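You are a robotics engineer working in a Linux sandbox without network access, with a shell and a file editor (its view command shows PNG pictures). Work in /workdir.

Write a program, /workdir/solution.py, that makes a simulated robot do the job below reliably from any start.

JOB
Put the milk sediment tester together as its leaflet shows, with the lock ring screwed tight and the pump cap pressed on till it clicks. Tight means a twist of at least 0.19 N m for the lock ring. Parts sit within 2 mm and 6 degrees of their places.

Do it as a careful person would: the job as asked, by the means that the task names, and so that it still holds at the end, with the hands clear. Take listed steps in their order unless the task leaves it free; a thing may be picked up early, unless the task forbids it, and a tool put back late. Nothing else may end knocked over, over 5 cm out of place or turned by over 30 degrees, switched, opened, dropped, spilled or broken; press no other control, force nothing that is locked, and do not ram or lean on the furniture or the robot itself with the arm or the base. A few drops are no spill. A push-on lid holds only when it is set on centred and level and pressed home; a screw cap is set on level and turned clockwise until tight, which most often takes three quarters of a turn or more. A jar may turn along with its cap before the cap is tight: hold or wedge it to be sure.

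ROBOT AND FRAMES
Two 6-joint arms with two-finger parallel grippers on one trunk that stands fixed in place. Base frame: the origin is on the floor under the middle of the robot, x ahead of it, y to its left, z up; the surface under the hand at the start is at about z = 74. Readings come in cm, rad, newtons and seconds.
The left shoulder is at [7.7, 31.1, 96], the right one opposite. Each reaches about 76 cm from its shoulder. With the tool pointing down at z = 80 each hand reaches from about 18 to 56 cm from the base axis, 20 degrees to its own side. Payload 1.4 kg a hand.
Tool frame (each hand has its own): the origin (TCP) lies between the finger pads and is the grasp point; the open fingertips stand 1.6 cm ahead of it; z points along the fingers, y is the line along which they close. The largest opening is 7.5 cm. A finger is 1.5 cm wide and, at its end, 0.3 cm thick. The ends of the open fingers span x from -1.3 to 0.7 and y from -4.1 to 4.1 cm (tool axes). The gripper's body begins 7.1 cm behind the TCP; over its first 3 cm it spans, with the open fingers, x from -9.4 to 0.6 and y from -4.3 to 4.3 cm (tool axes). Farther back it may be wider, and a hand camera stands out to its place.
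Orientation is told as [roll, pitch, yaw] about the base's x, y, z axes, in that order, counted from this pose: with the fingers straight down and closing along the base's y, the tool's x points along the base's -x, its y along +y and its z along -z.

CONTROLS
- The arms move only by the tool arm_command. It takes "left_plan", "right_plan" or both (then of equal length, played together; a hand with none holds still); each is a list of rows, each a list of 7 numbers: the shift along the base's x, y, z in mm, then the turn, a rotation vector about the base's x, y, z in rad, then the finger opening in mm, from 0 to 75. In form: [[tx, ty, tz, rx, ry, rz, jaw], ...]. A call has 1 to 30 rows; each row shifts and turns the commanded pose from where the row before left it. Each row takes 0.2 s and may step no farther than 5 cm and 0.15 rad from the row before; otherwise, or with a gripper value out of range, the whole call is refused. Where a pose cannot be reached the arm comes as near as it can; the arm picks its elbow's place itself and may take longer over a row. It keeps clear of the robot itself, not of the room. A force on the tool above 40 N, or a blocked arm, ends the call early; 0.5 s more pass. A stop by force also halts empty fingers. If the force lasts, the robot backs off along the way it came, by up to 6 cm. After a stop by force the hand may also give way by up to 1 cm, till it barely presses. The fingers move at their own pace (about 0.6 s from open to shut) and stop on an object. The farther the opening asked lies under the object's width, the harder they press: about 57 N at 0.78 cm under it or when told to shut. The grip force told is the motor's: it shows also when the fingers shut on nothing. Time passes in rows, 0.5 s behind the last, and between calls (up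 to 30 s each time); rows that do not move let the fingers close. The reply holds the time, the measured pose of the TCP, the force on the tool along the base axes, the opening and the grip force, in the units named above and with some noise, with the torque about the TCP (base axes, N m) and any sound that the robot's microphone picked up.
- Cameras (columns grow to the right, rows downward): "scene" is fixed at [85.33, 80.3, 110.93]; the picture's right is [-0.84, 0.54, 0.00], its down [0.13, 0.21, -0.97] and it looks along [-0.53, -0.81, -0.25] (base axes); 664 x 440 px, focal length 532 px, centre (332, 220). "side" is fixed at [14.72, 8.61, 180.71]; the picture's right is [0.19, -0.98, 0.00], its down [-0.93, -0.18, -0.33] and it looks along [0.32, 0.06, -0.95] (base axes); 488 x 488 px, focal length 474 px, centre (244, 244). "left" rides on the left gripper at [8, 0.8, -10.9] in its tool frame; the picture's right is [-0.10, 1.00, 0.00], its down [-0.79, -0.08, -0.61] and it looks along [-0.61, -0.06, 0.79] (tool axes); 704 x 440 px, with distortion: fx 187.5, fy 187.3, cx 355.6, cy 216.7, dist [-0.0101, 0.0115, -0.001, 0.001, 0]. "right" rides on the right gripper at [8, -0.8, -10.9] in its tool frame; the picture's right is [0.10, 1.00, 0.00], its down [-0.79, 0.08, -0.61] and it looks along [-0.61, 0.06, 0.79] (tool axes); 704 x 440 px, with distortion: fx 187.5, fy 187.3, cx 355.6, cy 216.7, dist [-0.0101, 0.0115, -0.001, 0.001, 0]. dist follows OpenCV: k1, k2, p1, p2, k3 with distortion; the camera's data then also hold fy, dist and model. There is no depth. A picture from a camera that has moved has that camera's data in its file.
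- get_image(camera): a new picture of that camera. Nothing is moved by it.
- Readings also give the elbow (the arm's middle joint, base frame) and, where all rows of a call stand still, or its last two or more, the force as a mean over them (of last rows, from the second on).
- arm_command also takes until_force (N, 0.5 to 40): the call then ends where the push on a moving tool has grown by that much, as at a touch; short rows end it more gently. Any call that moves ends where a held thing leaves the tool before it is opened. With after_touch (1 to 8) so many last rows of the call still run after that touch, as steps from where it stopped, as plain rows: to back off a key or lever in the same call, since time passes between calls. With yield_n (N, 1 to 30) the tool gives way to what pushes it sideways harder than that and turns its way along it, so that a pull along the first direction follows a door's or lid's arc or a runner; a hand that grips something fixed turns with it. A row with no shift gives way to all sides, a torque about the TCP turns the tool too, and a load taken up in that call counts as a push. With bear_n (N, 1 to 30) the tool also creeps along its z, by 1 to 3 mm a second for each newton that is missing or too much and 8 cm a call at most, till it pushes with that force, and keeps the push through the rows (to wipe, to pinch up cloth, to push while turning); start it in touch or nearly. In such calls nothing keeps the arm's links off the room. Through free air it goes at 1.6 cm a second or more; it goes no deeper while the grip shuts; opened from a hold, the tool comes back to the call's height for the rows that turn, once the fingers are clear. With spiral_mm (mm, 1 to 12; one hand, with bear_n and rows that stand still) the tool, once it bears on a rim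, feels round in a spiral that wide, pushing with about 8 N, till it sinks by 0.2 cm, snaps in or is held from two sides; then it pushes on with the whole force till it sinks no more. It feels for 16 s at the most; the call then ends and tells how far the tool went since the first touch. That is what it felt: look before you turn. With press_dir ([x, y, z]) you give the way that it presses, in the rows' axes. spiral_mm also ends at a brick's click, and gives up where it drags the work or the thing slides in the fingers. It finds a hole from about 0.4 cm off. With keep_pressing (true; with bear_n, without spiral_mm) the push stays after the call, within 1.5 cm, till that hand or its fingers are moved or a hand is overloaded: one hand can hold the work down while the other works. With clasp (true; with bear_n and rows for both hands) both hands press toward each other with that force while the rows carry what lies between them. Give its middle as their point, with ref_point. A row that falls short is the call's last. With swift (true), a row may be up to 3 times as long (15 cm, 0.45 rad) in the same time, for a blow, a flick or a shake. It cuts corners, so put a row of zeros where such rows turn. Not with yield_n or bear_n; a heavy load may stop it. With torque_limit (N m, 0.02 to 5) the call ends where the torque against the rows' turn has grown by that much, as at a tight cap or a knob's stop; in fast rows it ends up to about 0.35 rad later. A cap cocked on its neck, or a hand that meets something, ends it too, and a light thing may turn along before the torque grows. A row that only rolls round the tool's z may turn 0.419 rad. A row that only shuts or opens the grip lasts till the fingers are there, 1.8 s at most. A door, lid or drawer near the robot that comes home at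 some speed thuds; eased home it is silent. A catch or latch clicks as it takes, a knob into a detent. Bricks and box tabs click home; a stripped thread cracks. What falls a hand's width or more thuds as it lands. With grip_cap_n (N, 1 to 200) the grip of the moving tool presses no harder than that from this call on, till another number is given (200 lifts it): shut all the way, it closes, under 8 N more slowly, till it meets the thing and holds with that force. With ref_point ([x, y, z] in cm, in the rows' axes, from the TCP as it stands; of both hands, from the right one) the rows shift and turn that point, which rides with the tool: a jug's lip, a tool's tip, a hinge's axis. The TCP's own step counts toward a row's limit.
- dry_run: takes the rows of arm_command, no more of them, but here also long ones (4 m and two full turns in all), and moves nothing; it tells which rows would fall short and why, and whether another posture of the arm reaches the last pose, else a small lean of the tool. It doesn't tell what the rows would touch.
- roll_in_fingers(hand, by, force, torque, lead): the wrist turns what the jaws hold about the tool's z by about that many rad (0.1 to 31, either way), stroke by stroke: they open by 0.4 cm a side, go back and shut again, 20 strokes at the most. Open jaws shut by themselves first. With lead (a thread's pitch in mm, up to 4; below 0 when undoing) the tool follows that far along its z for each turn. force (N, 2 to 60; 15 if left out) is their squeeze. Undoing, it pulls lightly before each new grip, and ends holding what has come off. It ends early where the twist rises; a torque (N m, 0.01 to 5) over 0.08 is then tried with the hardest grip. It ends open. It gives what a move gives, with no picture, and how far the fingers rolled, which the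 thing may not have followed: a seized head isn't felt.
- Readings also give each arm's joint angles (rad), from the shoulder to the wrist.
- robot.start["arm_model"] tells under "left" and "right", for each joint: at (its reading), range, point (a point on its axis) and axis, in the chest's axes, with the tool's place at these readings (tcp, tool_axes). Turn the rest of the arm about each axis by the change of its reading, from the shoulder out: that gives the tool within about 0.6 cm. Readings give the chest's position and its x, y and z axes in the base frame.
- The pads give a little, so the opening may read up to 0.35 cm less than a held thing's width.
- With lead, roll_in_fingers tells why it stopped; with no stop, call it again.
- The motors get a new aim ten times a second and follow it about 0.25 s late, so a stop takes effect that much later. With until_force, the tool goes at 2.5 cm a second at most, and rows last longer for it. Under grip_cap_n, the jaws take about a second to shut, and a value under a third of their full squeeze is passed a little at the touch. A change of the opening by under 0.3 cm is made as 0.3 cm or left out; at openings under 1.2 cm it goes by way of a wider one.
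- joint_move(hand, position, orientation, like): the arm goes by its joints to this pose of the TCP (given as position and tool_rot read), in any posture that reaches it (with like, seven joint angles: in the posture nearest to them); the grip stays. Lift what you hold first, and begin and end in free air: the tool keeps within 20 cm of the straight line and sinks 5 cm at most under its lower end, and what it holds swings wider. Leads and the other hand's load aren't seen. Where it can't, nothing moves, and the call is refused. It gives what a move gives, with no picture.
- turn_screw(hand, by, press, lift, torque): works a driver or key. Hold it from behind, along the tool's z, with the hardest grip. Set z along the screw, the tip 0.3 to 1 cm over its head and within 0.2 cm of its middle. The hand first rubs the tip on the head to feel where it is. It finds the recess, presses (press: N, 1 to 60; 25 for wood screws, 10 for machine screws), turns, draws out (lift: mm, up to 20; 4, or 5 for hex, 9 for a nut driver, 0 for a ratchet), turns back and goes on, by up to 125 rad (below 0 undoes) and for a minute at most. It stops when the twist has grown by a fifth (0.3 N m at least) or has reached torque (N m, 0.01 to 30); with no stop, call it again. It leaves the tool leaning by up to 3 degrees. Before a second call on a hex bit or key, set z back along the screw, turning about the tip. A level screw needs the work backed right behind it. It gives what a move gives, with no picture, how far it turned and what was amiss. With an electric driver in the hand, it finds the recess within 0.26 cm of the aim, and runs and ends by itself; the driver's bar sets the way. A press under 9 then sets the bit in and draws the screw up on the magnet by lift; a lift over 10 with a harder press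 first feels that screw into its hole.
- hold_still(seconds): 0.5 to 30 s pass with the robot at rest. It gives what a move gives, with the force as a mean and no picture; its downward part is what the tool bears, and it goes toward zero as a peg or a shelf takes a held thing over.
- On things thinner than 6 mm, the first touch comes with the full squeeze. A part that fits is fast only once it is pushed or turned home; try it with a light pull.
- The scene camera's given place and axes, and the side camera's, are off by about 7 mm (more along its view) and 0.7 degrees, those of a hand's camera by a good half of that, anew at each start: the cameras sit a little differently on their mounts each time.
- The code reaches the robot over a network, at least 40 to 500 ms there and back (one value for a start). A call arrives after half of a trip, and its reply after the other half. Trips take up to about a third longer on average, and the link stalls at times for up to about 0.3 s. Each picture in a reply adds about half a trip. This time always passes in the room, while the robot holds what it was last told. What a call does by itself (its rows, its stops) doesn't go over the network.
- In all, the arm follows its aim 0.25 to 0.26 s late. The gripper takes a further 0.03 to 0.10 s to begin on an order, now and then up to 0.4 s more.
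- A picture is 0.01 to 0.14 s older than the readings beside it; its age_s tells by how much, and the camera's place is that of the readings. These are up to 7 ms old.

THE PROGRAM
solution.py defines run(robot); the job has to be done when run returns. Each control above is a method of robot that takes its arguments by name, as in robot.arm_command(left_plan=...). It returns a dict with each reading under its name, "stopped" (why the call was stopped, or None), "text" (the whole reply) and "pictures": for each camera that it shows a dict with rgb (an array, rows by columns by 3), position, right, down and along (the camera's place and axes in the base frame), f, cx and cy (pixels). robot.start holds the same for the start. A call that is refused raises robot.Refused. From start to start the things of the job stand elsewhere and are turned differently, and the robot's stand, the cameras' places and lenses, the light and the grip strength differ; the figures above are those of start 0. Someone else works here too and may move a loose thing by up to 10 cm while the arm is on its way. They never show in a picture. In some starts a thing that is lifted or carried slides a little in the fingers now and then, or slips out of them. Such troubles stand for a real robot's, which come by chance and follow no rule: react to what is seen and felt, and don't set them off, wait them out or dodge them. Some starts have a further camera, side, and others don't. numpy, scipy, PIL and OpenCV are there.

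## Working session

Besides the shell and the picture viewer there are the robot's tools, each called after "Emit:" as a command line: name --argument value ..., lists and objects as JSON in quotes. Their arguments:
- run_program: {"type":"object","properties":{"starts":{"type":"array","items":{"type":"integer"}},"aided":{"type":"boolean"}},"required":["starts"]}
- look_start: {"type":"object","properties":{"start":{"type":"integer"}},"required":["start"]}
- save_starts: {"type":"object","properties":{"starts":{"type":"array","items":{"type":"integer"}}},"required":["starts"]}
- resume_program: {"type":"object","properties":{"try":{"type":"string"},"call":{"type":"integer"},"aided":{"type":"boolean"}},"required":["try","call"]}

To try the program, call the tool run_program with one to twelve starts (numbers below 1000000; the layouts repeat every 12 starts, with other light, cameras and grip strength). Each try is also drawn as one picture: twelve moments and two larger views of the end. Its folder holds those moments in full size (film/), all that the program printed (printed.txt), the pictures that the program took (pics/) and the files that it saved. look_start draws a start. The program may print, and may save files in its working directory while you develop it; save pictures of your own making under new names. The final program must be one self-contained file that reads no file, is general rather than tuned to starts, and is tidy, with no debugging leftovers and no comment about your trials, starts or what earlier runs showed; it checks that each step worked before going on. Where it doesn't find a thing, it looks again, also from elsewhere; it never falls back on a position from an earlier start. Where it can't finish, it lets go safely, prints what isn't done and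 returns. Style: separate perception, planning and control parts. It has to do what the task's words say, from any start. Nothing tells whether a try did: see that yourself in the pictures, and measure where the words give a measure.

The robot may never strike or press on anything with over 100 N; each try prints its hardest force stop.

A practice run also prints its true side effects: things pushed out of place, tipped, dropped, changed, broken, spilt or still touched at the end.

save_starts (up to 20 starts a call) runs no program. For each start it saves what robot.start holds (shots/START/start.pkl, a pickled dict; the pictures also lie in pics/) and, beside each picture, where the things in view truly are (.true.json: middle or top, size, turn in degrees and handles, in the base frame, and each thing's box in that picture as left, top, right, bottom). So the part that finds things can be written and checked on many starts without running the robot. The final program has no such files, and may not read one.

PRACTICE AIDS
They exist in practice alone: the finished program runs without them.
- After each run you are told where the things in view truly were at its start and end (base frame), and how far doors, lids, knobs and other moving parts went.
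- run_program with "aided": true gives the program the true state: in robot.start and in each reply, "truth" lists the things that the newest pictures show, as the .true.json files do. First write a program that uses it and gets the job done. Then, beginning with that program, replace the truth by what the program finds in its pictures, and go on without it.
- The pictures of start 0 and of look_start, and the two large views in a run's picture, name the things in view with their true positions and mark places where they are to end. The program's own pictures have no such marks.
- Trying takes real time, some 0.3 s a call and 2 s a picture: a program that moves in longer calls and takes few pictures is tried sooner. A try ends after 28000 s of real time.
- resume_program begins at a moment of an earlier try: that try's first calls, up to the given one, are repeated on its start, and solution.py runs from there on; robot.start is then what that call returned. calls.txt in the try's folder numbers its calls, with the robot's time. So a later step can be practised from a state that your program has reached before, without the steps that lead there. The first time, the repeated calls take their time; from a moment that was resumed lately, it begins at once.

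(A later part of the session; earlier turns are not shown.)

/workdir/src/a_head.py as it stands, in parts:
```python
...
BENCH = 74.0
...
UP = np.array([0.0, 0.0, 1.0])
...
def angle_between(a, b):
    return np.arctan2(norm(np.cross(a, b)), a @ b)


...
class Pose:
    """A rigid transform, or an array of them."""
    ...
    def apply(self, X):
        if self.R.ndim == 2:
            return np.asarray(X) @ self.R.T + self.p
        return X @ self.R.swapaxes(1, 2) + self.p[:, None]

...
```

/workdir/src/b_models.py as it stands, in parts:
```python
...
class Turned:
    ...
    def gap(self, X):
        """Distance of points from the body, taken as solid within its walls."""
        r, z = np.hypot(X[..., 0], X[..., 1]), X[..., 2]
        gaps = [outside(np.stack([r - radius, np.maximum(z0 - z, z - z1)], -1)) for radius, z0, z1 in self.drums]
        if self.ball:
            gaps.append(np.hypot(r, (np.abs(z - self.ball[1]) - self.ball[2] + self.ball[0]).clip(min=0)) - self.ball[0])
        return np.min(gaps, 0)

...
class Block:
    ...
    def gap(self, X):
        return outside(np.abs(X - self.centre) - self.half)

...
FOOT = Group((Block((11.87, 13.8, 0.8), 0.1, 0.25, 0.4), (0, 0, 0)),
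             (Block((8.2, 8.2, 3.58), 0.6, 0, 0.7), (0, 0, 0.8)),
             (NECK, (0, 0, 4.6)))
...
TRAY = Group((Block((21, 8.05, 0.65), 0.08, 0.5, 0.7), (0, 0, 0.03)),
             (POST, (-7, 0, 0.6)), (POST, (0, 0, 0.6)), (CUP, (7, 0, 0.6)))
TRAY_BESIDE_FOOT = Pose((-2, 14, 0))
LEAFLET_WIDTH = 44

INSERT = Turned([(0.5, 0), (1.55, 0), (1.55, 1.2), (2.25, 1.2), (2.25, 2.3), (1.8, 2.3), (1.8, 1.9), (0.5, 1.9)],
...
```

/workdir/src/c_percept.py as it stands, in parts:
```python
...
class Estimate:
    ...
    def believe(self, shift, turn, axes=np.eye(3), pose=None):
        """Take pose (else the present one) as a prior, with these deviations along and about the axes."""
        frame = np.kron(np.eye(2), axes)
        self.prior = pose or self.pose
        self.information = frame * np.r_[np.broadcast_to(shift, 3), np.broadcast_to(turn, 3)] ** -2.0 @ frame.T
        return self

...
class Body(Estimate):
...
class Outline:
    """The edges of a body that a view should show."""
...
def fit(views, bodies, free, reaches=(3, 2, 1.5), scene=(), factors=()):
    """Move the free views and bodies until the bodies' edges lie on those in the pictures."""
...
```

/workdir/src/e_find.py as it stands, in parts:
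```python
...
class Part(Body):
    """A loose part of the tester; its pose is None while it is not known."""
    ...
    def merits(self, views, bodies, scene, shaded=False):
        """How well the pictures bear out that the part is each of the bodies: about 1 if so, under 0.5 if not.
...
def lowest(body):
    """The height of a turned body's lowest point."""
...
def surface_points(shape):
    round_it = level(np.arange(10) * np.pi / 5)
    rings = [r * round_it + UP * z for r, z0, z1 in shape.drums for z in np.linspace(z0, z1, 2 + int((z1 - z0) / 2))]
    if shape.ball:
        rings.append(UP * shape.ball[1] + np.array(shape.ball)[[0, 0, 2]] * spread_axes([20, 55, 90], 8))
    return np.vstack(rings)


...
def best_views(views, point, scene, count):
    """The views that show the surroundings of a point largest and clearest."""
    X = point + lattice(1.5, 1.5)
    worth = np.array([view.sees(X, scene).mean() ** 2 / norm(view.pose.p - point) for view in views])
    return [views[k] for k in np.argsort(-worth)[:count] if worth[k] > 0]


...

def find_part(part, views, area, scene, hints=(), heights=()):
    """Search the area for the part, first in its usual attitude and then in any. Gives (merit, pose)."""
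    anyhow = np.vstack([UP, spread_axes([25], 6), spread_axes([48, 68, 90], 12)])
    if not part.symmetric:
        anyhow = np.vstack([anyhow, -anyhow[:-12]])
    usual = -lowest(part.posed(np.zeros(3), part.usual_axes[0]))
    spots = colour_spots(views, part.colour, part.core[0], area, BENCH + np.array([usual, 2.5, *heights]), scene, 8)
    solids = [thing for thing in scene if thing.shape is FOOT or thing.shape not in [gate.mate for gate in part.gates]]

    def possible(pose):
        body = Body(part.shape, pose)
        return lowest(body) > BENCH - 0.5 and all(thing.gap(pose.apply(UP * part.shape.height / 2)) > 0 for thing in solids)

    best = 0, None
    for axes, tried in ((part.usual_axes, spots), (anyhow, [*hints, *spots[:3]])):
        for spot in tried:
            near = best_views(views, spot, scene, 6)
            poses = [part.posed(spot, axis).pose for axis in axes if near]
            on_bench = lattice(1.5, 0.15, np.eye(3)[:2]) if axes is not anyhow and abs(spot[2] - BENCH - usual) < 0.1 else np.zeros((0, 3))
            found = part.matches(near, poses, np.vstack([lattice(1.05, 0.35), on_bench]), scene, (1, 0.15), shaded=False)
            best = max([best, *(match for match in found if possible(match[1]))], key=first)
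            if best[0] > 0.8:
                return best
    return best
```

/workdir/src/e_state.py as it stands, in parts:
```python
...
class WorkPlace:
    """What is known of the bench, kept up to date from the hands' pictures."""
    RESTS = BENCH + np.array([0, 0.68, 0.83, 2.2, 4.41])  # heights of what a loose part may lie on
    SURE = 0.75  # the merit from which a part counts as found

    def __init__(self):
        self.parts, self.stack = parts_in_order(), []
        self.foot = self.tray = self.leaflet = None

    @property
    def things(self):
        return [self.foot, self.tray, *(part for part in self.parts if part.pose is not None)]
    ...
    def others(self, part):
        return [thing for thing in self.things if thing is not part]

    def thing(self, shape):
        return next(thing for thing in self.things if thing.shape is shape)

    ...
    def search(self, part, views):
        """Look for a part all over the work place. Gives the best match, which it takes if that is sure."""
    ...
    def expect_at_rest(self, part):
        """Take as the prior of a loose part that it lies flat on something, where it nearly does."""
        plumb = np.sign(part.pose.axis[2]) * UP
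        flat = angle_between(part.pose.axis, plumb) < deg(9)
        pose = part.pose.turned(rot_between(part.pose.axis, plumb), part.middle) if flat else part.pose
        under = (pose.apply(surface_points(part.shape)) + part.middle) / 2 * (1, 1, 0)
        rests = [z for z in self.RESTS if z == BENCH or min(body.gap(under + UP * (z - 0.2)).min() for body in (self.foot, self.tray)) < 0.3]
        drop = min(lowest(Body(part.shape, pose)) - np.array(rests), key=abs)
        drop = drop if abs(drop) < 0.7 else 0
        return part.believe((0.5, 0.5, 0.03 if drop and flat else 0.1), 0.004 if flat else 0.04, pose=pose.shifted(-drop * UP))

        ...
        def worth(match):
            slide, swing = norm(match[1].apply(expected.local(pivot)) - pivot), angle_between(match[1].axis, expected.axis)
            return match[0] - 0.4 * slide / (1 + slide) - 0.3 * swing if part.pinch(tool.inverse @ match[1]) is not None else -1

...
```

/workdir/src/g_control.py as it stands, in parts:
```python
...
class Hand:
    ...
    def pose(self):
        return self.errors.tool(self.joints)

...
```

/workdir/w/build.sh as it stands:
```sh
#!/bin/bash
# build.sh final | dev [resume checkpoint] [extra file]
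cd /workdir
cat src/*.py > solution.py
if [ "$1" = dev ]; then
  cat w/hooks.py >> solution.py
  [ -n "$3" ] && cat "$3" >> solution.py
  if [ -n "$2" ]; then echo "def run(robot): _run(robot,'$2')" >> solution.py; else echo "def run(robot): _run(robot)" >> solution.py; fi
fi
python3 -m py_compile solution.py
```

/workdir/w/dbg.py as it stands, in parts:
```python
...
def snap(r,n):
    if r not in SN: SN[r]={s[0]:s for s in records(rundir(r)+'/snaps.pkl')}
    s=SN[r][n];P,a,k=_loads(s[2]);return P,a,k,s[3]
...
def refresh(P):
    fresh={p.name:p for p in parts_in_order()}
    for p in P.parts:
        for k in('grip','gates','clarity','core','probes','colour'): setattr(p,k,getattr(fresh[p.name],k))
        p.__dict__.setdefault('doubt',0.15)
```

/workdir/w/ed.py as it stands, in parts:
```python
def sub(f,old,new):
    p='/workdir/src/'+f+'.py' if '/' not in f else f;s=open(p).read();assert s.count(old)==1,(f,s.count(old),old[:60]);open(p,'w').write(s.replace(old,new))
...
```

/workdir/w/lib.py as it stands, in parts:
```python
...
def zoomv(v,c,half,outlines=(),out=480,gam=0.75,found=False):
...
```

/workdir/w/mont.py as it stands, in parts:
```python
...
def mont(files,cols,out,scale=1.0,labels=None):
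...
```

```bash
cd /workdir; cat src/c_percept.py src/d_calib.py
```

```text
# ======================================================================================
# Perception: pictures and the fitting of shapes to their edges
# ======================================================================================

class Estimate:
    """A pose to be refined, with what was believed of it before."""
    size = 6

    def __init__(self, pose):
        self.pose, self.prior, self.information = pose, None, None

    def believe(self, shift, turn, axes=np.eye(3), pose=None):
        """Take pose (else the present one) as a prior, with these deviations along and about the axes."""
        frame = np.kron(np.eye(2), axes)
        self.prior = pose or self.pose
        self.information = frame * np.r_[np.broadcast_to(shift, 3), np.broadcast_to(turn, 3)] ** -2.0 @ frame.T
        return self

    def error(self):
        return self.pose.minus(self.prior)

    def step(self, delta):
        self.pose = self.pose.stepped(delta)


class Body(Estimate):
    def __init__(self, shape, pose):
        super().__init__(pose)
        self.shape = shape

    def hides(self, X, eye):
        return self.shape.hides(self.pose.local(X), self.pose.local(eye))

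    def gap(self, X):
        return self.shape.gap(self.pose.local(X))


class View(Estimate):
    """A picture with the pose of its camera (x right, y down, z along)."""
    blockers = ()

    def __init__(self, picture):
        axes = orthonormal(np.array([picture["right"], picture["down"], picture["along"]], float).T)
        super().__init__(Pose(picture["position"], axes))
        self.rgb = np.ascontiguousarray(picture["rgb"], np.uint8)
        self.focal = np.array([picture["f"], picture.get("fy", picture["f"])], float)
        self.centre = np.array([picture["cx"], picture["cy"]], float)
        self.dist = np.array(picture.get("dist", np.zeros(5)), float)

    def image(self):
        return self.rgb.astype(np.float32)

    def field(self):
        return edge_field(self.image, 0.9)

    def bench_colour(self):
        X = lattice(1, 0.05, [(14, 0, 0), (0, 36, 0)]) + (47, -4, BENCH)
        colours = self.sample(self.project(X[self.sees(X)]), method=cv2.INTER_LINEAR) if self.sees(X).any() else self.image[0]
        green = colours[:, 1] > 1.05 * np.maximum(colours[:, 0], colours[:, 2])
        return np.median(colours[green] if green.sum() > 20 else colours, 0) + 1

    def project(self, X):
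        P = self.pose.local(X)
        z = np.maximum(P[..., 2], 0.05)
        x, y = P[..., 0] / z, P[..., 1] / z
        k1, k2, p1, p2, k3 = self.dist
        r2 = np.minimum(x * x + y * y, 5.0)
        k = 1 + r2 * (k1 + r2 * (k2 + r2 * k3))
        u = x * k + 2 * p1 * x * y + p2 * (r2 + 2 * x * x)
        v = y * k + 2 * p2 * x * y + p1 * (r2 + 2 * y * y)
        return np.stack([u, v], -1) * self.focal + self.centre

    def normalised(self, pixels):
        K = np.array([[self.focal[0], 0, self.centre[0]], [0, self.focal[1], self.centre[1]], [0, 0, 1]])
        points = np.asarray(pixels, float).reshape(-1, 1, 2)
        return cv2.undistortPointsIter(points, K, self.dist, None, None, (3, 30, 1e-9)).reshape(-1, 2)

    def frames(self, X, border=4):
        uv, (rows, columns) = self.project(X), self.rgb.shape[:2]
        inside = (uv > border).all(-1) & (uv < [columns - 1 - border, rows - 1 - border]).all(-1)
        return inside & (self.pose.local(X)[..., 2] > 1.0)

    def sees(self, X, scene=()):
        """Which points lie in the picture and are hidden neither by a hand nor by the scene."""
        seen = self.frames(X)
        for thing in [*self.blockers, *scene]:
            if seen.any():
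                seen[seen] = ~thing.hides(X[seen], self.pose.p)
        return seen

    def pixel_size(self, X):
        return max(self.pose.local(X)[2], 0.4 * norm(X - self.pose.p)) / self.focal[0]

    def sample(self, uv, image=None, method=cv2.INTER_CUBIC):
        image = self.image if image is None else image
        flat = uv.reshape(-1, 2).clip(-99, 9999).astype(np.float32)
        grid = np.r_[flat, np.zeros((-len(flat) % 256, 2), np.float32)].reshape(-1, 256, 2)
        values = cv2.remap(image, grid, None, method, borderMode=cv2.BORDER_REPLICATE)
        return values.reshape(grid.shape[0] * 256, -1)[:len(flat)].reshape(*uv.shape[:-1], -1)


def edge_field(image, blur, faint=0.16):
    """Per pixel the direction of the edge as (cos 2a, sin 2a), fading to zero where there is none."""
    smooth = cv2.GaussianBlur(np.sqrt(image.clip(min=0) + 10), (0, 0), blur)
    gx, gy = cv2.Sobel(smooth, -1, 1, 0, scale=0.125), cv2.Sobel(smooth, -1, 0, 1, scale=0.125)
    xx, yy, xy = (gx * gx).sum(2), (gy * gy).sum(2), (gx * gy).sum(2)
    energy = xx + yy + 1e-9
    gain = 1 / (energy + faint * np.sqrt(energy) + faint ** 2 / 2)
    return np.dstack([(xx - yy) * gain, 2 * xy * gain])


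class Outline:
    """The edges of a body that a view should show."""

    def __init__(self, view, body, scene=(), spacing=2.0):
        eye = body.pose.local(view.pose.p)
        rows = body.shape.edges(eye, spacing * view.pixel_size(body.pose.p))
        if len(rows):
            rows = rows[view.sees(body.pose.apply(rows[:, :3]), [b for b in scene if b is not body])]
        self.view, self.body = view, body
        self.points, self.tangents, self.kind, self.weight, self.label = rows[:, :3], rows[:, 3:6], *rows[:, 6:].T

    def place(self):
        """The samples in the world, their pixels and their normals in the picture."""
        X = self.body.pose.apply(self.points)
        uv = self.view.project(X)
        t = unit(self.view.project(X + 0.01 * self.tangents @ self.body.pose.R.T) - uv)
        return X, uv, np.c_[t[:, 1], -t[:, 0]]

    def support(self, shifts=None):
        """Sum of the picture's agreement with the samples, for each shift of the body, and its most."""
        shifts = np.zeros((1, 3)) if shifts is None else shifts
        if not len(self.points):
            return np.zeros(len(shifts)), 0.0
        X, _, n = self.place()
        field = self.view.sample(self.view.project(X + shifts[:, None]), self.view.field, cv2.INTER_LINEAR)
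        wanted = np.c_[n[:, 0] ** 2 - n[:, 1] ** 2, 2 * n[:, 0] * n[:, 1]] * self.weight[:, None]
        return (field * wanted).sum((1, 2)), self.weight.sum()

    def cede(self, rival):
        """Give up the samples that fall on the edges of another outline."""
        if len(self.points) and len(rival.points):
            (_, uv, n), (_, rival_uv, rival_n) = self.place(), rival.place()
            across = n @ rival_uv.T - (n * uv).sum(1)[:, None]
            self.weight = self.weight * ~((cdist(uv, rival_uv) < 2.5) & (np.abs(across) < 1.1) & (np.abs(n @ rival_n.T) > 0.95)).any(1)

    def search(self, reach):
        """Look across each sample, up to reach pixels, for the picture's edge."""
        _, uv, n = self.place()
        s = np.arange(-reach - 3.0, reach + 3.01, 0.5)
        along = np.c_[-n[:, 1], n[:, 0]]
        pixels = uv[:, None, None] + s[:, None, None] * n[:, None, None] + np.array([-1, 0, 1])[:, None] * along[:, None, None]
        profile = self.view.sample(pixels).mean(2)
        x = np.arange(-4, 5) * 0.5
        bell = np.exp(-x * x / (2 * 0.65 ** 2))
        slope = x * bell / (x * x * bell).sum()
        trough = (x * x - (x * x * bell).sum() / bell.sum()) * bell
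        windows = np.lib.stride_tricks.sliding_window_view(profile, 9, axis=1)
        response = np.where(self.kind[:, None] == DARK_LINE,
                            (windows.mean(2) @ (4 * trough / np.abs(trough).sum())).clip(min=0),
                            norm(windows @ slope, axis=2))
        s, before, here, after = s[5:-5], response[:, :-2], response[:, 1:-1], response[:, 2:]
        peak = (here >= before) & (here > after)
        merit = peak * np.sqrt(here) * np.exp(-0.5 * (s / (0.6 * reach + 0.3)) ** 2)
        i, k = np.arange(len(uv)), merit.argmax(1)
        bend = np.minimum(before[i, k] - 2 * here[i, k] + after[i, k], -1e-6)
        offset = s[k] + 0.25 * ((before[i, k] - after[i, k]) / bend).clip(-1, 1)
        strength = here[i, k] * peak[i, k]
        self.found = uv + offset[:, None] * n
        self.trust = self.weight * strength ** 2 / (strength ** 2 + 9.0 ** 2)
        self.scale = 0.3 * reach + 0.05

    def misses(self):
        _, uv, n = self.place()
        return ((self.found - uv) * n).sum(1)

    def linearise(self):
        X, uv, n = self.place()
        miss = ((self.found - uv) * n).sum(1)
        a = np.stack([((self.view.project(X + 0.01 * e) - uv) * n).sum(1) for e in np.eye(3)], 1) / 0.01
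        w = np.sqrt(self.trust / (1 + (miss / self.scale) ** 2) ** 2) / 0.6
        J = np.c_[a, np.cross(X - self.body.pose.p, a), -a, -np.cross(X - self.view.pose.p, a)] * w[:, None]
        return [self.body, self.view], J.T @ J, -J.T @ (miss * w)


def solve_step(free, factors):
    """One Gauss-Newton step on the free estimates; gives the covariance of each."""
    ends = np.cumsum([e.size for e in free])
    span = {id(e): np.arange(end - e.size, end) for e, end in zip(free, ends)}
    H, g = 1e-4 * np.eye(ends[-1]), np.zeros(ends[-1])
    for e in free:
        if e.information is not None:
            H[np.ix_(span[id(e)], span[id(e)])] += e.information
            g[span[id(e)]] += e.information @ e.error()
    for factor in factors:
        members, Hf, gf = factor.linearise()
        index = np.concatenate([span.get(id(e), np.full(e.size, -1)) for e in members])
        own = np.flatnonzero(index >= 0)
        H[np.ix_(index[own], index[own])] += Hf[np.ix_(own, own)]
        g[index[own]] += gf[own]
    covariance = np.linalg.inv(H)
    delta = -covariance @ g
    for e in free:
        e.step(delta[span[id(e)]])
        e.covariance = covariance[np.ix_(span[id(e)], span[id(e)])]


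def fit(views, bodies, free, reaches=(3, 2, 1.5), scene=(), factors=()):
    """Move the free views and bodies until the bodies' edges lie on those in the pictures."""
    scene = [*bodies, *(b for b in scene if b not in bodies)]
    outlines = []
    for k, reach in enumerate(reaches):
        if k == 0 or reaches[k - 1] > 2:
            outlines = [Outline(v, b, scene) for v in views for b in bodies]
            outlines = [o for o in outlines if len(o.points) > 3]
        for outline in outlines:
            outline.search(reach)
        for _ in range(3):
            solve_step(free, [*outlines, *factors])
    return outlines


def agreement(views, body, scene=(), shifts=None):
    """How well the pictures bear out a body's edges (about 0 to 0.8), and on how many samples."""
    results = [Outline(v, body, scene, 3.0).support(shifts) for v in views]
    count = sum(r[1] for r in results)
    score = sum(r[0] for r in results) / (count + 5.0)
    return (score[0] if shifts is None else score), count


# ======================================================================================
# Perception: landmarks, and the calibration of the arms by them
# ======================================================================================

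class ArmErrors(Estimate):
    """How an arm truly stands, given its readings: offsets of the joints, the tool and the base, and sag."""
    size = 20
    USUAL = np.r_[np.zeros(6), 0.0007, 0.0002, 0.006, np.zeros(11)]
    SPREAD = np.r_[0.008, 0.006, 0.006, 0.05, 0.03, 0.05, 0.0005, 0.0006, 0.003, 0.004, 0.002, [0.08] * 3, [0.004] * 3, [0.25] * 3]
    PLAY = np.array([0.001, 0.0007, 0.0007, 0.001, 0.0012, 0.0012])  # what no calibration explains

    def __init__(self, arm, mount):
        self.arm, self.mount = arm, mount
        self.values = self.prior = self.USUAL
        self.information = np.diag(self.SPREAD ** -2.0)
        self.last_joints = self.last_play = np.zeros(6)
        home = Pose(arm.base + (25, 0, 96), TOOL_DOWN)  # here the readings are about right whatever the offsets
        self.base_shift = np.c_[-arm.jacobian(arm.inverse(home), home.p)[:3], np.zeros((3, 11)), np.eye(3)]

    def error(self):
        return self.values - self.prior

    def step(self, delta):
        self.values = self.values + delta

    @property
    def tool_offset(self):
        return Pose(self.values[11:14], rot(self.values[14:17]))

    def bend(self, q, with_play=True):
        nearness = np.exp(-0.5 * (norm(q - self.last_joints, axis=-1, keepdims=True) / 0.3) ** 2) if with_play else 0
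        return self.values[:6] + np.r_[0, self.values[6:11]] * self.arm.weight_torques(q) + nearness * self.last_play

    def tool(self, q, with_play=True):
        """The true pose of the tool at these joint readings."""
        return self.arm.forward(q + self.bend(q, with_play)).shifted(self.base_shift @ self.values) @ self.tool_offset

    def readings_for(self, pose):
        q = self.arm.inverse((pose @ self.tool_offset.inverse).shifted(-self.base_shift @ self.values))
        return q - self.bend(q - self.bend(q - self.values[:6]))

    def keep(self):
        """Make the present estimate the prior of the next."""
        self.prior, self.information = self.values, np.linalg.inv(self.covariance)

    def note_play(self, view):
        """Remember by how much a picture found the hand off its calibrated pose."""
        tool = view.pose @ self.mount.inverse
        J = self.arm.jacobian(view.joints, tool.p) * np.repeat([1, 15], 3)[:, None]
        miss = tool.minus(self.tool(view.joints, False)) * np.repeat([1, 15], 3)
        self.last_joints, self.last_play = view.joints, np.linalg.solve(J.T @ J + 4 * np.eye(6), J.T @ miss)


class HandView(View):
    """A picture from a hand's camera, posed by the arm's readings. It ties the camera to the arm."""

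    def __init__(self, picture, errors, joints, gripper, others):
        super().__init__(picture)
        self.errors, self.joints, self.gripper, self.others = errors, joints, gripper, others
        self.pose = errors.tool(joints) @ errors.mount
        self.firmness = 1.0  # less where a load may bend the arm

    def features(self):
        return features(self)

    @property
    def tool(self):
        return self.pose @ self.errors.mount.inverse

    @property
    def blockers(self):
        return [Body(self.gripper, self.tool), *self.others]

    def linearise(self):
        errors, q = self.errors, self.joints
        tool = errors.tool(q, False)
        camera = tool @ errors.mount
        Jq = errors.arm.jacobian(q + errors.values[:6], camera.p - errors.base_shift @ errors.values)
        Jt = np.block([[tool.R, np.cross(tool.R.T, camera.p - tool.p).T], [np.zeros((3, 3)), tool.R]])
        J = np.c_[np.eye(6), -Jq, -(Jq * errors.arm.weight_torques(q))[:, 1:], -Jt, np.zeros((6, 3))]
        J[:3, 6:] -= errors.base_shift
        W = np.linalg.inv((Jq * errors.PLAY ** 2) @ Jq.T + np.diag(np.repeat([0.025, 0.0006], 3) ** 2))
        miss = self.pose.minus(camera)
        W = self.firmness * W / np.sqrt(1 + miss @ W @ miss / 40)
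        return [self, errors], J.T @ W @ J, J.T @ W @ miss


def camera_mount(shots):
    """The camera's pose in the tool frame, from where it sees the fingers. shots: (picture, tool, opening)."""
    views, fingers = [View(picture) for picture, _, _ in shots], Body(None, Pose()).believe(0.4, 0.005)
    shifts = lattice(1.2, 0.15)
    merit = -0.02 * (shifts ** 2).sum(1)
    for view, (_, tool, opening) in zip(views, shots):
        view.pose, fingers.shape = tool.inverse @ view.pose, Gripper(opening)
        merit += agreement([view], fingers, shifts=shifts)[0] / len(shots)
    fingers.pose = Pose(shifts[merit.argmax()])
    for reach in (3, 2, 1.5):
        outlines = []
        for view, (_, _, opening) in zip(views, shots):
            fingers.shape = Gripper(opening)
            outlines.append(Outline(view, fingers))
            outlines[-1].search(reach)
        for _ in range(3):
            solve_step([fingers], outlines)
    return fingers.pose.inverse @ views[0].pose


def features(view, scale=300.0):
    """Rays and descriptors of the picture's distinctive spots, leaving out those on the hands.

    The wide picture is first mapped stereographically, so that a spot looks alike all over it.
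    """
    def rays_at(pixels):
        a = (pixels - (400, 310)) / (2 * scale)
        r2 = (a * a).sum(-1, keepdims=True)
        return np.concatenate([2 * a, 1 - r2], -1) / (1 + r2)

    X = view.pose.apply(60 * rays_at(np.stack(np.meshgrid(np.arange(800), np.arange(620)), -1).reshape(-1, 2)))
    grey = view.sample(view.project(X), cv2.cvtColor(view.rgb, cv2.COLOR_RGB2GRAY)).reshape(620, 800)
    keys, descriptors = cv2.SIFT_create(2500, contrastThreshold=0.012).detectAndCompute(grey, None)
    if not keys:
        return np.zeros((0, 3)), np.zeros((0, 128), np.float32)
    rays = rays_at(np.array([k.pt for k in keys]) - 0.25)
    X = view.pose.apply(60 * rays)
    free = view.frames(X, 8) & ~np.any([b.shape.hides(b.pose.local(X), b.pose.local(view.pose.p), 0.6) for b in view.blockers], 0)
    return rays[free], np.sqrt(descriptors / descriptors.sum(1, keepdims=True))[free]


class Matches:
    """Spots of the room that two views share: the rays to each must lie in one plane with both cameras."""
    NOISE = 0.0025  # rad

    def __init__(self, first, second, tolerance):
        self.views, self.tolerance = [first, second], tolerance
        (a, one), (b, other) = first.features, second.features
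        self.rays = a[:0], b[:0]
        if min(len(a), len(b)) < 20 or norm(first.pose.p - second.pose.p) < 2:
            return
        alike = one @ other.T
        best, (next_best, top) = alike.argmax(1), np.partition(alike, -2, axis=1)[:, -2:].T
        own = np.flatnonzero((1 - top < 0.62 * (1 - next_best)) & (alike.argmax(0)[best] == np.arange(len(best))))
        self.rays = a[own], b[best[own]]
        self.select(np.abs(self.misses()[0]) < tolerance)
        if len(self) >= 12 and tolerance > 0.03:
            _, good = cv2.findEssentialMat(*[r[:, :2] / r[:, 2:] for r in self.rays], np.eye(3), cv2.USAC_MAGSAC, 0.999, 0.006)
            self.select(np.zeros(len(self), bool) if good is None else good.ravel() > 0)

    def __len__(self):
        return len(self.rays[0])

    def select(self, which):
        self.rays = self.rays[0][which], self.rays[1][which]

    def misses(self):
        """Angles by which the rays miss each other, and their derivatives by both cameras' poses."""
        a, b = (rays @ view.pose.R.T for rays, view in zip(self.rays, self.views))
        baseline = self.views[1].pose.p - self.views[0].pose.p
        t = unit(baseline)
        ta, tb, ab = np.cross(t, a), np.cross(t, b), np.cross(a, b)
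        spread = np.sqrt((ta * ta + tb * tb).sum(1) + 0.01)
        by_shift = (ab - np.outer(ab @ t, t)) / norm(baseline)
        return ab @ t / spread, np.c_[-by_shift, np.cross(tb, a), by_shift, np.cross(b, ta)] / spread[:, None]

    def points(self):
        """Where the spots are, as far as their rays cross clearly."""
        a, b = (rays @ view.pose.R.T for rays, view in zip(self.rays, self.views))
        across = np.cross(a, b)
        depth = (np.cross(self.views[1].pose.p - self.views[0].pose.p, b) * across).sum(1) / ((across ** 2).sum(1) + 1e-9)
        return (self.views[0].pose.p + depth[:, None] * a)[(norm(across, axis=1) > 0.08) & (np.abs(self.misses()[0]) < 0.004)]

    def linearise(self):
        miss, J = self.misses()
        scale = max(2.5 * np.median(np.abs(miss)), 0.002)
        w = 1 / (1 + (miss / scale) ** 2) ** 2 / (self.NOISE ** 2 + scale ** 2 / 8)
        return self.views, (J.T * w) @ J, (J.T * w) @ miss
```

```bash
cd /workdir/w; export OMP_NUM_THREADS=1 OPENBLAS_NUM_THREADS=1; cat dbg.py t25.py t32.py; cat off.py | head -60
```

```text
from lib import *
import time
exec(compile(open('/workdir/w/hooks.py').read(),'hooks','exec'))
_CONST={id(v):k for k,v in list(globals().items()) if isinstance(v,(Turned,Group,Colour)) or k=='_new'}
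def records(f):
    out=[]
    with open(f,'rb') as fh:
        while True:
            try: out.append(pickle.load(fh))
            except (EOFError,pickle.UnpicklingError): return out
def rundir(r): return glob.glob(f'/workdir/runs/{r}')[0]
SN={}
def snap(r,n):
    if r not in SN: SN[r]={s[0]:s for s in records(rundir(r)+'/snaps.pkl')}
    s=SN[r][n];P,a,k=_loads(s[2]);return P,a,k,s[3]
def rec(r): return records(rundir(r)+'/rec.pkl')
START=pickle.load(open('/workdir/shots/5/start.pkl','rb'))
ARMS={n:Arm(START['arm_model'][n],np.array(START['chest position'])) for n in HANDS}
def rpose(r,n):
    roll,pitch,yaw=r[n+'_tool_rot'];return Pose(r[n+'_position'],tool_axes(yaw,-pitch,roll))
S_=_S;loads=_loads
import os
def refresh(P):
    fresh={p.name:p for p in parts_in_order()}
    for p in P.parts:
        for k in('grip','gates','clarity','core','probes','colour'): setattr(p,k,getattr(fresh[p.name],k))
        p.__dict__.setdefault('doubt',0.15)
from dbg import *
# show snapshots: run n1 n2 ...   (each view plain and with overlay)
ims=[];half=float(os.environ.get('H',0));size=int(os.environ.get('S',300))
for n in map(int,sys.argv[2:]):
    P,a,k,T=snap(sys.argv[1],n);name=SN[sys.argv[1]][n][1];part,views=a[:2];refresh(P)
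    r=getattr(P,name)(*a,**k);sc=P.others(part)
    t=T.get(part.name)
    if part.pose is None: part.pose=r[1]
    print(n,name,r if name!='search' else r[0],'edges %.2f n=%.0f'%agreement(views,part,sc),'colour %.2f'%part.colour.votes(views,part.pose.apply(part.probes),sc,True).mean(),t and (part.middle-t['centre'])*10,t and t['tilt'])
    for v in views[:2]:
        o=[Outline(v,b,P.things) for b in P.things]
        for oo in ((),o): ims.append(zoomv(v,part.middle,half or max(3.5,part.shape.height*.7),oo,size))
mont(ims,min(len(ims),4),'a.png')
from dbg import *
# re-run snapshots of some kinds: est - true, less the run's median
import collections
for run in sys.argv[1].split(','):
  snap(run,1);rows=[]
  for n,s in SN[run].items():
    if s[1] not in sys.argv[2].split(',') or (len(sys.argv)>3 and not int(sys.argv[3])<=n<=int(sys.argv[4])): continue
    P,a,k,T=snap(run,n);refresh(P);part,views=a[:2];t=time.time()
    if s[1] in('inspect','search'): a=a[:2]
    r=getattr(P,s[1])(*a,**k)
    if part.pose is None: print(n,'none');continue
    rows.append((n,s[1],part.name[:6],len(views),part.merit(views,P.others(part)),(part.middle-T[part.name]['centre'])*10,time.time()-t))
  E=np.array([r[5] for r in rows]);m=np.median(E,0);d=norm(E-m,axis=1)
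  print(run,len(rows),'median',m,'dev pct50/90',np.percentile(d,(50,90)),'time %.1f'%np.mean([r[6] for r in rows]))
  for r,x in zip(rows,d):
    if x>float(os.environ.get('T',2.5)): print('  ',*r[:4],'%.2f'%r[4],(r[5]-m).round(1))
  for kind in sorted({r[1] for r in rows}): print('  ',kind,*['%s %.2f/%.2f'%(nm[:4],*np.percentile([r[4] for r in rows if r[1]==kind and r[2]==nm],(10,50))) for nm in dict.fromkeys(r[2] for r in rows if r[1]==kind)])
from lib import *
import time
class FakeRobot:
    class Refused(Exception): pass
    def __init__(s,start): s.start=start
def load(k,run='020',f='r1.pkl'):
    start,V,T=pickle.load(open(f'/workdir/runs/{run}_start{k}/{f}','rb'))
    link=Link(FakeRobot(start));H={n:Hand(link,n) for n in HANDS};H['left'].other,H['right'].other=H['right'],H['left']
    views=[]
    for n in HANDS:
        h=H[n];views.append(HandView(start['pictures'][n],h.errors,h.joints,Gripper(h.opening),[Body(Gripper(7.5),h.other.pose)]))
    for n,h in H.items(): h.follow_motors(h.arm.inverse(Pose((29,33*h.side,99),tool_axes(0,deg(12)))))
    for n,pic,rd in V:
        link.readings=rd;h=H[n];views.append(HandView(pic,h.errors,h.joints,Gripper(h.opening),[Body(Gripper(7.5),h.other.pose)]))
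    T.update({t['name']:t for t in start.get('truth',[])})
    return H,views,T,start
SH={'drain insert':INSERT,'sieve disc':SIEVE,'seal ring':SEAL,'filter pad':PAD,'tester barrel':BARREL,'lock ring':LOCK,'pump cap':CAP}
def truebody(t):
    sh=SH[t['name']];c=np.array(t['centre'],float);tilt=deg(t.get('tilt',0) or 0)
    if t['name']=='pump cap' and tilt>0.5: ax=-level(deg(t['yaw']))
    elif tilt>deg(15): return None
    else: ax=UP
    return Body(sh,Pose(c-ax*sh.height/2,rot_between(UP,ax)))
def calibrated(k,run='020',f='r1.pkl'):
    import os
    fn=f'/workdir/w/cache/{run}_{k}.pkl'
    if os.path.exists(fn): return pickle.load(open(fn,'rb'))
    H,views,T,start=load(k,run,f);views=views[2:]
    M=[Matches(a,b,0.25) for a,b in itertools.combinations(views,2)];M=[m for m in M if len(m)>=12]
    E_=[h.errors for h in H.values()]
    for it in range(8): solve_step([*views,*E_],[*M,*views])
    for v in views: v.features=None
    r=(E_,views,T,M,start);pickle.dump(r,open(fn,'wb'));return r
FOOTS={0:(51.5,-1.6,-45),1:(52,-10,0),2:(52,-5,0),3:(57,-5,0),4:(52,-10,0),5:(52,-10,0),6:(47,-15,0),7:(52,-10,0),8:(57,-5,0),9:(52,0,0),10:(52,0,0),11:(52,-10,0)}
def truefoot(k):
    x,y,a=FOOTS[k%12];return Pose((x,y,74),axis_rot(2,deg(a)))
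```

View /workdir/start0/pics/000_side.png

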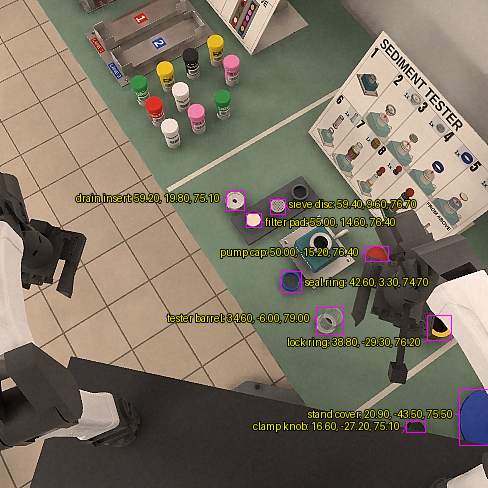

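```bash
cd /workdir/w; export OMP_NUM_THREADS=1 OPENBLAS_NUM_THREADS=1; cat > t38.py <<'E'
from dbg import *
# barrel search in a snapshot: list of candidates
run,n=sys.argv[1],int(sys.argv[2])
P,a,k,T=snap(run,n);refresh(P);part,views=a[:2]
t=T[part.name];print(t)
_m=Part.matches
def m(self,views,poses,shifts,scene,freedom,shaded=True):
    r=_m(self,views,poses,shifts,scene,freedom,shaded)
    print('spot',(poses[0].apply(UP*self.core[1])-t['centre']+UP*4.5).round(2) if poses else None,len(poses),len(shifts),len(views))
    for me,p in r: print('   %.2f'%me,((p.apply(UP*self.shape.height/2)-t['centre'])*10).round(1),'%.0f'%np.degrees(angle_between(p.axis,UP)))
    return r
Part.matches=m
r=P.search(part,views);print(r[0])
b=Body(part.shape,Pose(np.array(t['centre'])-UP*part.shape.height/2));sc=P.others(part)
near=best_views(views,b.pose.p+UP*.5,sc,6)
print('true',part.merits(near,[b],sc))
fit(near,[b],[b.believe(1,.15)],(3,2,1.5),sc);print('fit',part.merits(near,[b],sc),(b.pose.apply(UP*5)-t['centre'])*10,np.degrees(angle_between(b.pose.axis,UP)))
ims=[]
for v in near:
    for oo in ((),[Outline(v,b,sc)]): ims.append(zoomv(v,b.pose.p+UP*5,8,oo,300))
mont(ims,4,'a.png')
E
python3 t38.py 031_start5 7
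```

```text
{'name': 'tester barrel', 'centre': [54.9, -35.5, 79.0], 'size': [4.5, 4.5, 10.0], 'yaw': -140.0, 'tilt': 0, 'foot_top_z': [74.0, 84.0]}
spot [ 5.94 22.33  2.  ] 1 343 6
   -0.06 [ 63.8 222.7  14.8] 0
   -0.03 [ 69.3 223.4  12.8] 1
   0.01 [ 58.9 222.4  18.5] 0
spot [ 8.94 22.34  0.  ] 1 784 6
   0.06 [ 73.4 223.5   0.5] 1
   0.03 [ 98.  232.9 -12.3] 1
   0.01 [ 75.2 207.4  -0.7] 0
spot [ 0.27 -0.18  0.  ] 1 784 6
   0.78 [-0.8  1.1 -0.2] 0
   0.78 [-0.6  1.  -0.3] 0
   0.77 [-0.1  0.9 -0.7] 0
spot [-3.69 39.42  2.  ] 1 343 6
   0.38 [-45.6 400.8  26.6] 1
   0.36 [-43.5 394.4  23.8] 2
   0.32 [-39.  398.1  20. ] 1
spot [-2.13  1.02  2.  ] 1 343 6
   0.81 [-5.8  1.9  3.5] 0
   0.38 [-17.2   5.5   7.6] 3
   0.52 [-11.4  11.9   7.7] 0
0.8125986645964868
true [np.float64(0.8029783857013911)]
fit [np.float64(0.7792181600139627)] [-0.71  1.05 -0.27] 0.04816699394728028
```

```bash
cd /workdir/w; export OMP_NUM_THREADS=1 OPENBLAS_NUM_THREADS=1; cat ed.py; cat > e1.py <<'E'
from ed import *
sub('e_find','''def find_part(part, views, area, scene, hints=(), heights=()):
    """Search the area for the part, first in its usual attitude and then in any. Gives (merit, pose)."""''',
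'''def hover(body, scene):
    """How far a body's lowest point is over the nearest flat top that lies under it: the bench's, the tray's or the foot's."""
    under = (body.pose.apply(surface_points(body.shape)) + body.pose.apply(UP * body.shape.height / 2)) / 2 * (1, 1, 0)
    stands = [thing for thing in scene if thing.shape in (FOOT, TRAY)]
    tops = [z for z in BENCH + np.array(FLAT_TOPS) if min(stand.gap(under + UP * (z - 0.2)).min() for stand in stands) < 0.3]
    return min(lowest(body) - np.array([BENCH, *tops]), key=abs)


def find_part(part, views, area, scene, hints=(), heights=()):
    """Search the area for the part, first in its usual attitude and then in any. Gives (merit, pose)."""''')
sub('e_find','''    def possible(pose):
        body = Body(part.shape, pose)
        return lowest(body) > BENCH - 0.5 and all(thing.gap(pose.apply(UP * part.shape.height / 2)) > 0 for thing in solids)

    best = 0, None
''','''    def worth(merit, pose):
        body = Body(part.shape, pose)
        possible = lowest(body) > BENCH - 0.5 and all(thing.gap(pose.apply(UP * part.shape.height / 2)) > 0 for thing in solids)
        return possible * (merit - 0.3 * min(abs(hover(body, scene)), 0.4))

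    best = 0, 0, None
''')
sub('e_find','''            best = max([best, *(match for match in found if possible(match[1]))], key=first)
            if best[0] > 0.8:
                return best
    return best
''','''            best = max([best, *((worth(*match), *match) for match in found)], key=first)
            if best[0] > 0.8:
                return best[1:]
    return best[1:]
''')
sub('e_state','''    RESTS = BENCH + np.array([0, 0.68, 0.83, 2.2, 4.41])  # heights of what a loose part may lie on
''','')
sub('e_state','''        under = (pose.apply(surface_points(part.shape)) + part.middle) / 2 * (1, 1, 0)
        rests = [z for z in self.RESTS if z == BENCH or min(body.gap(under + UP * (z - 0.2)).min() for body in (self.foot, self.tray)) < 0.3]
        drop = min(lowest(Body(part.shape, pose)) - np.array(rests), key=abs)
''','''        drop = hover(Body(part.shape, pose), self.things)
''')
sub('b_models','''LEAFLET_WIDTH = 44
''','''FLAT_TOPS = 0.68, 0.83, 2.2, 4.41  # the heights at which a loose part may lie on them
LEAFLET_WIDTH = 44
''')
E
python3 e1.py; python3 t38.py 031_start5 7 | tail -3; python3 t32.py 031_start5,031_start0,031_start3,031_start4 search
```

```text
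def sub(f,old,new):
    p='/workdir/src/'+f+'.py' if '/' not in f else f;s=open(p).read();assert s.count(old)==1,(f,s.count(old),old[:60]);open(p,'w').write(s.replace(old,new))
def between(f,a,b,new):
    p='/workdir/src/'+f+'.py' if '/' not in f else f;s=open(p).read();assert s.count(a)==1,(a,s.count(a));i=s.index(a);j=s.index(b,i) if b else len(s);open(p,'w').write(s[:i]+new+s[j:])
0.7791403758807081
true [np.float64(0.8029783857013911)]
fit [np.float64(0.7792181600139627)] [-0.71  1.05 -0.27] 0.04816699394728028
031_start5 7 median [-0.72  0.32  0.04] dev pct50/90 [0.77 1.  ] time 3.0
   search filt 0.99/0.99 seal 1.04/1.04 lock 1.12/1.12 pump 1.11/1.11 drai 0.87/0.87 test 0.77/0.77 siev 1.03/1.03
031_start0 9 median [-0.48 -1.74  0.21] dev pct50/90 [1.53 2.43] time 1.1
   34 search sieve  2 1.14 [-1.1 -1.5  2.8]
   search filt 0.98/0.98 seal 1.03/1.03 lock 1.13/1.13 pump 1.17/1.17 drai 1.04/1.04 test 1.09/1.09 siev 0.88/1.14
031_start3 7 median [0.08 1.17 0.02] dev pct50/90 [0.71 1.29] time 1.4
   search filt 1.00/1.00 seal 1.03/1.03 lock 1.07/1.07 pump 1.08/1.08 drai 1.04/1.04 test 1.01/1.01 siev 0.98/0.98
031_start4 8 median [0.42 0.38 0.11] dev pct50/90 [0.6  0.89] time 1.5
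   search filt 1.01/1.01 seal 1.10/1.10 lock 0.99/0.99 pump 1.04/1.04 drai 1.02/1.02 test 1.03/1.03 siev 0.98/0.98
```

```bash
cd /workdir; w/build.sh dev
```

```text
(no output)
```

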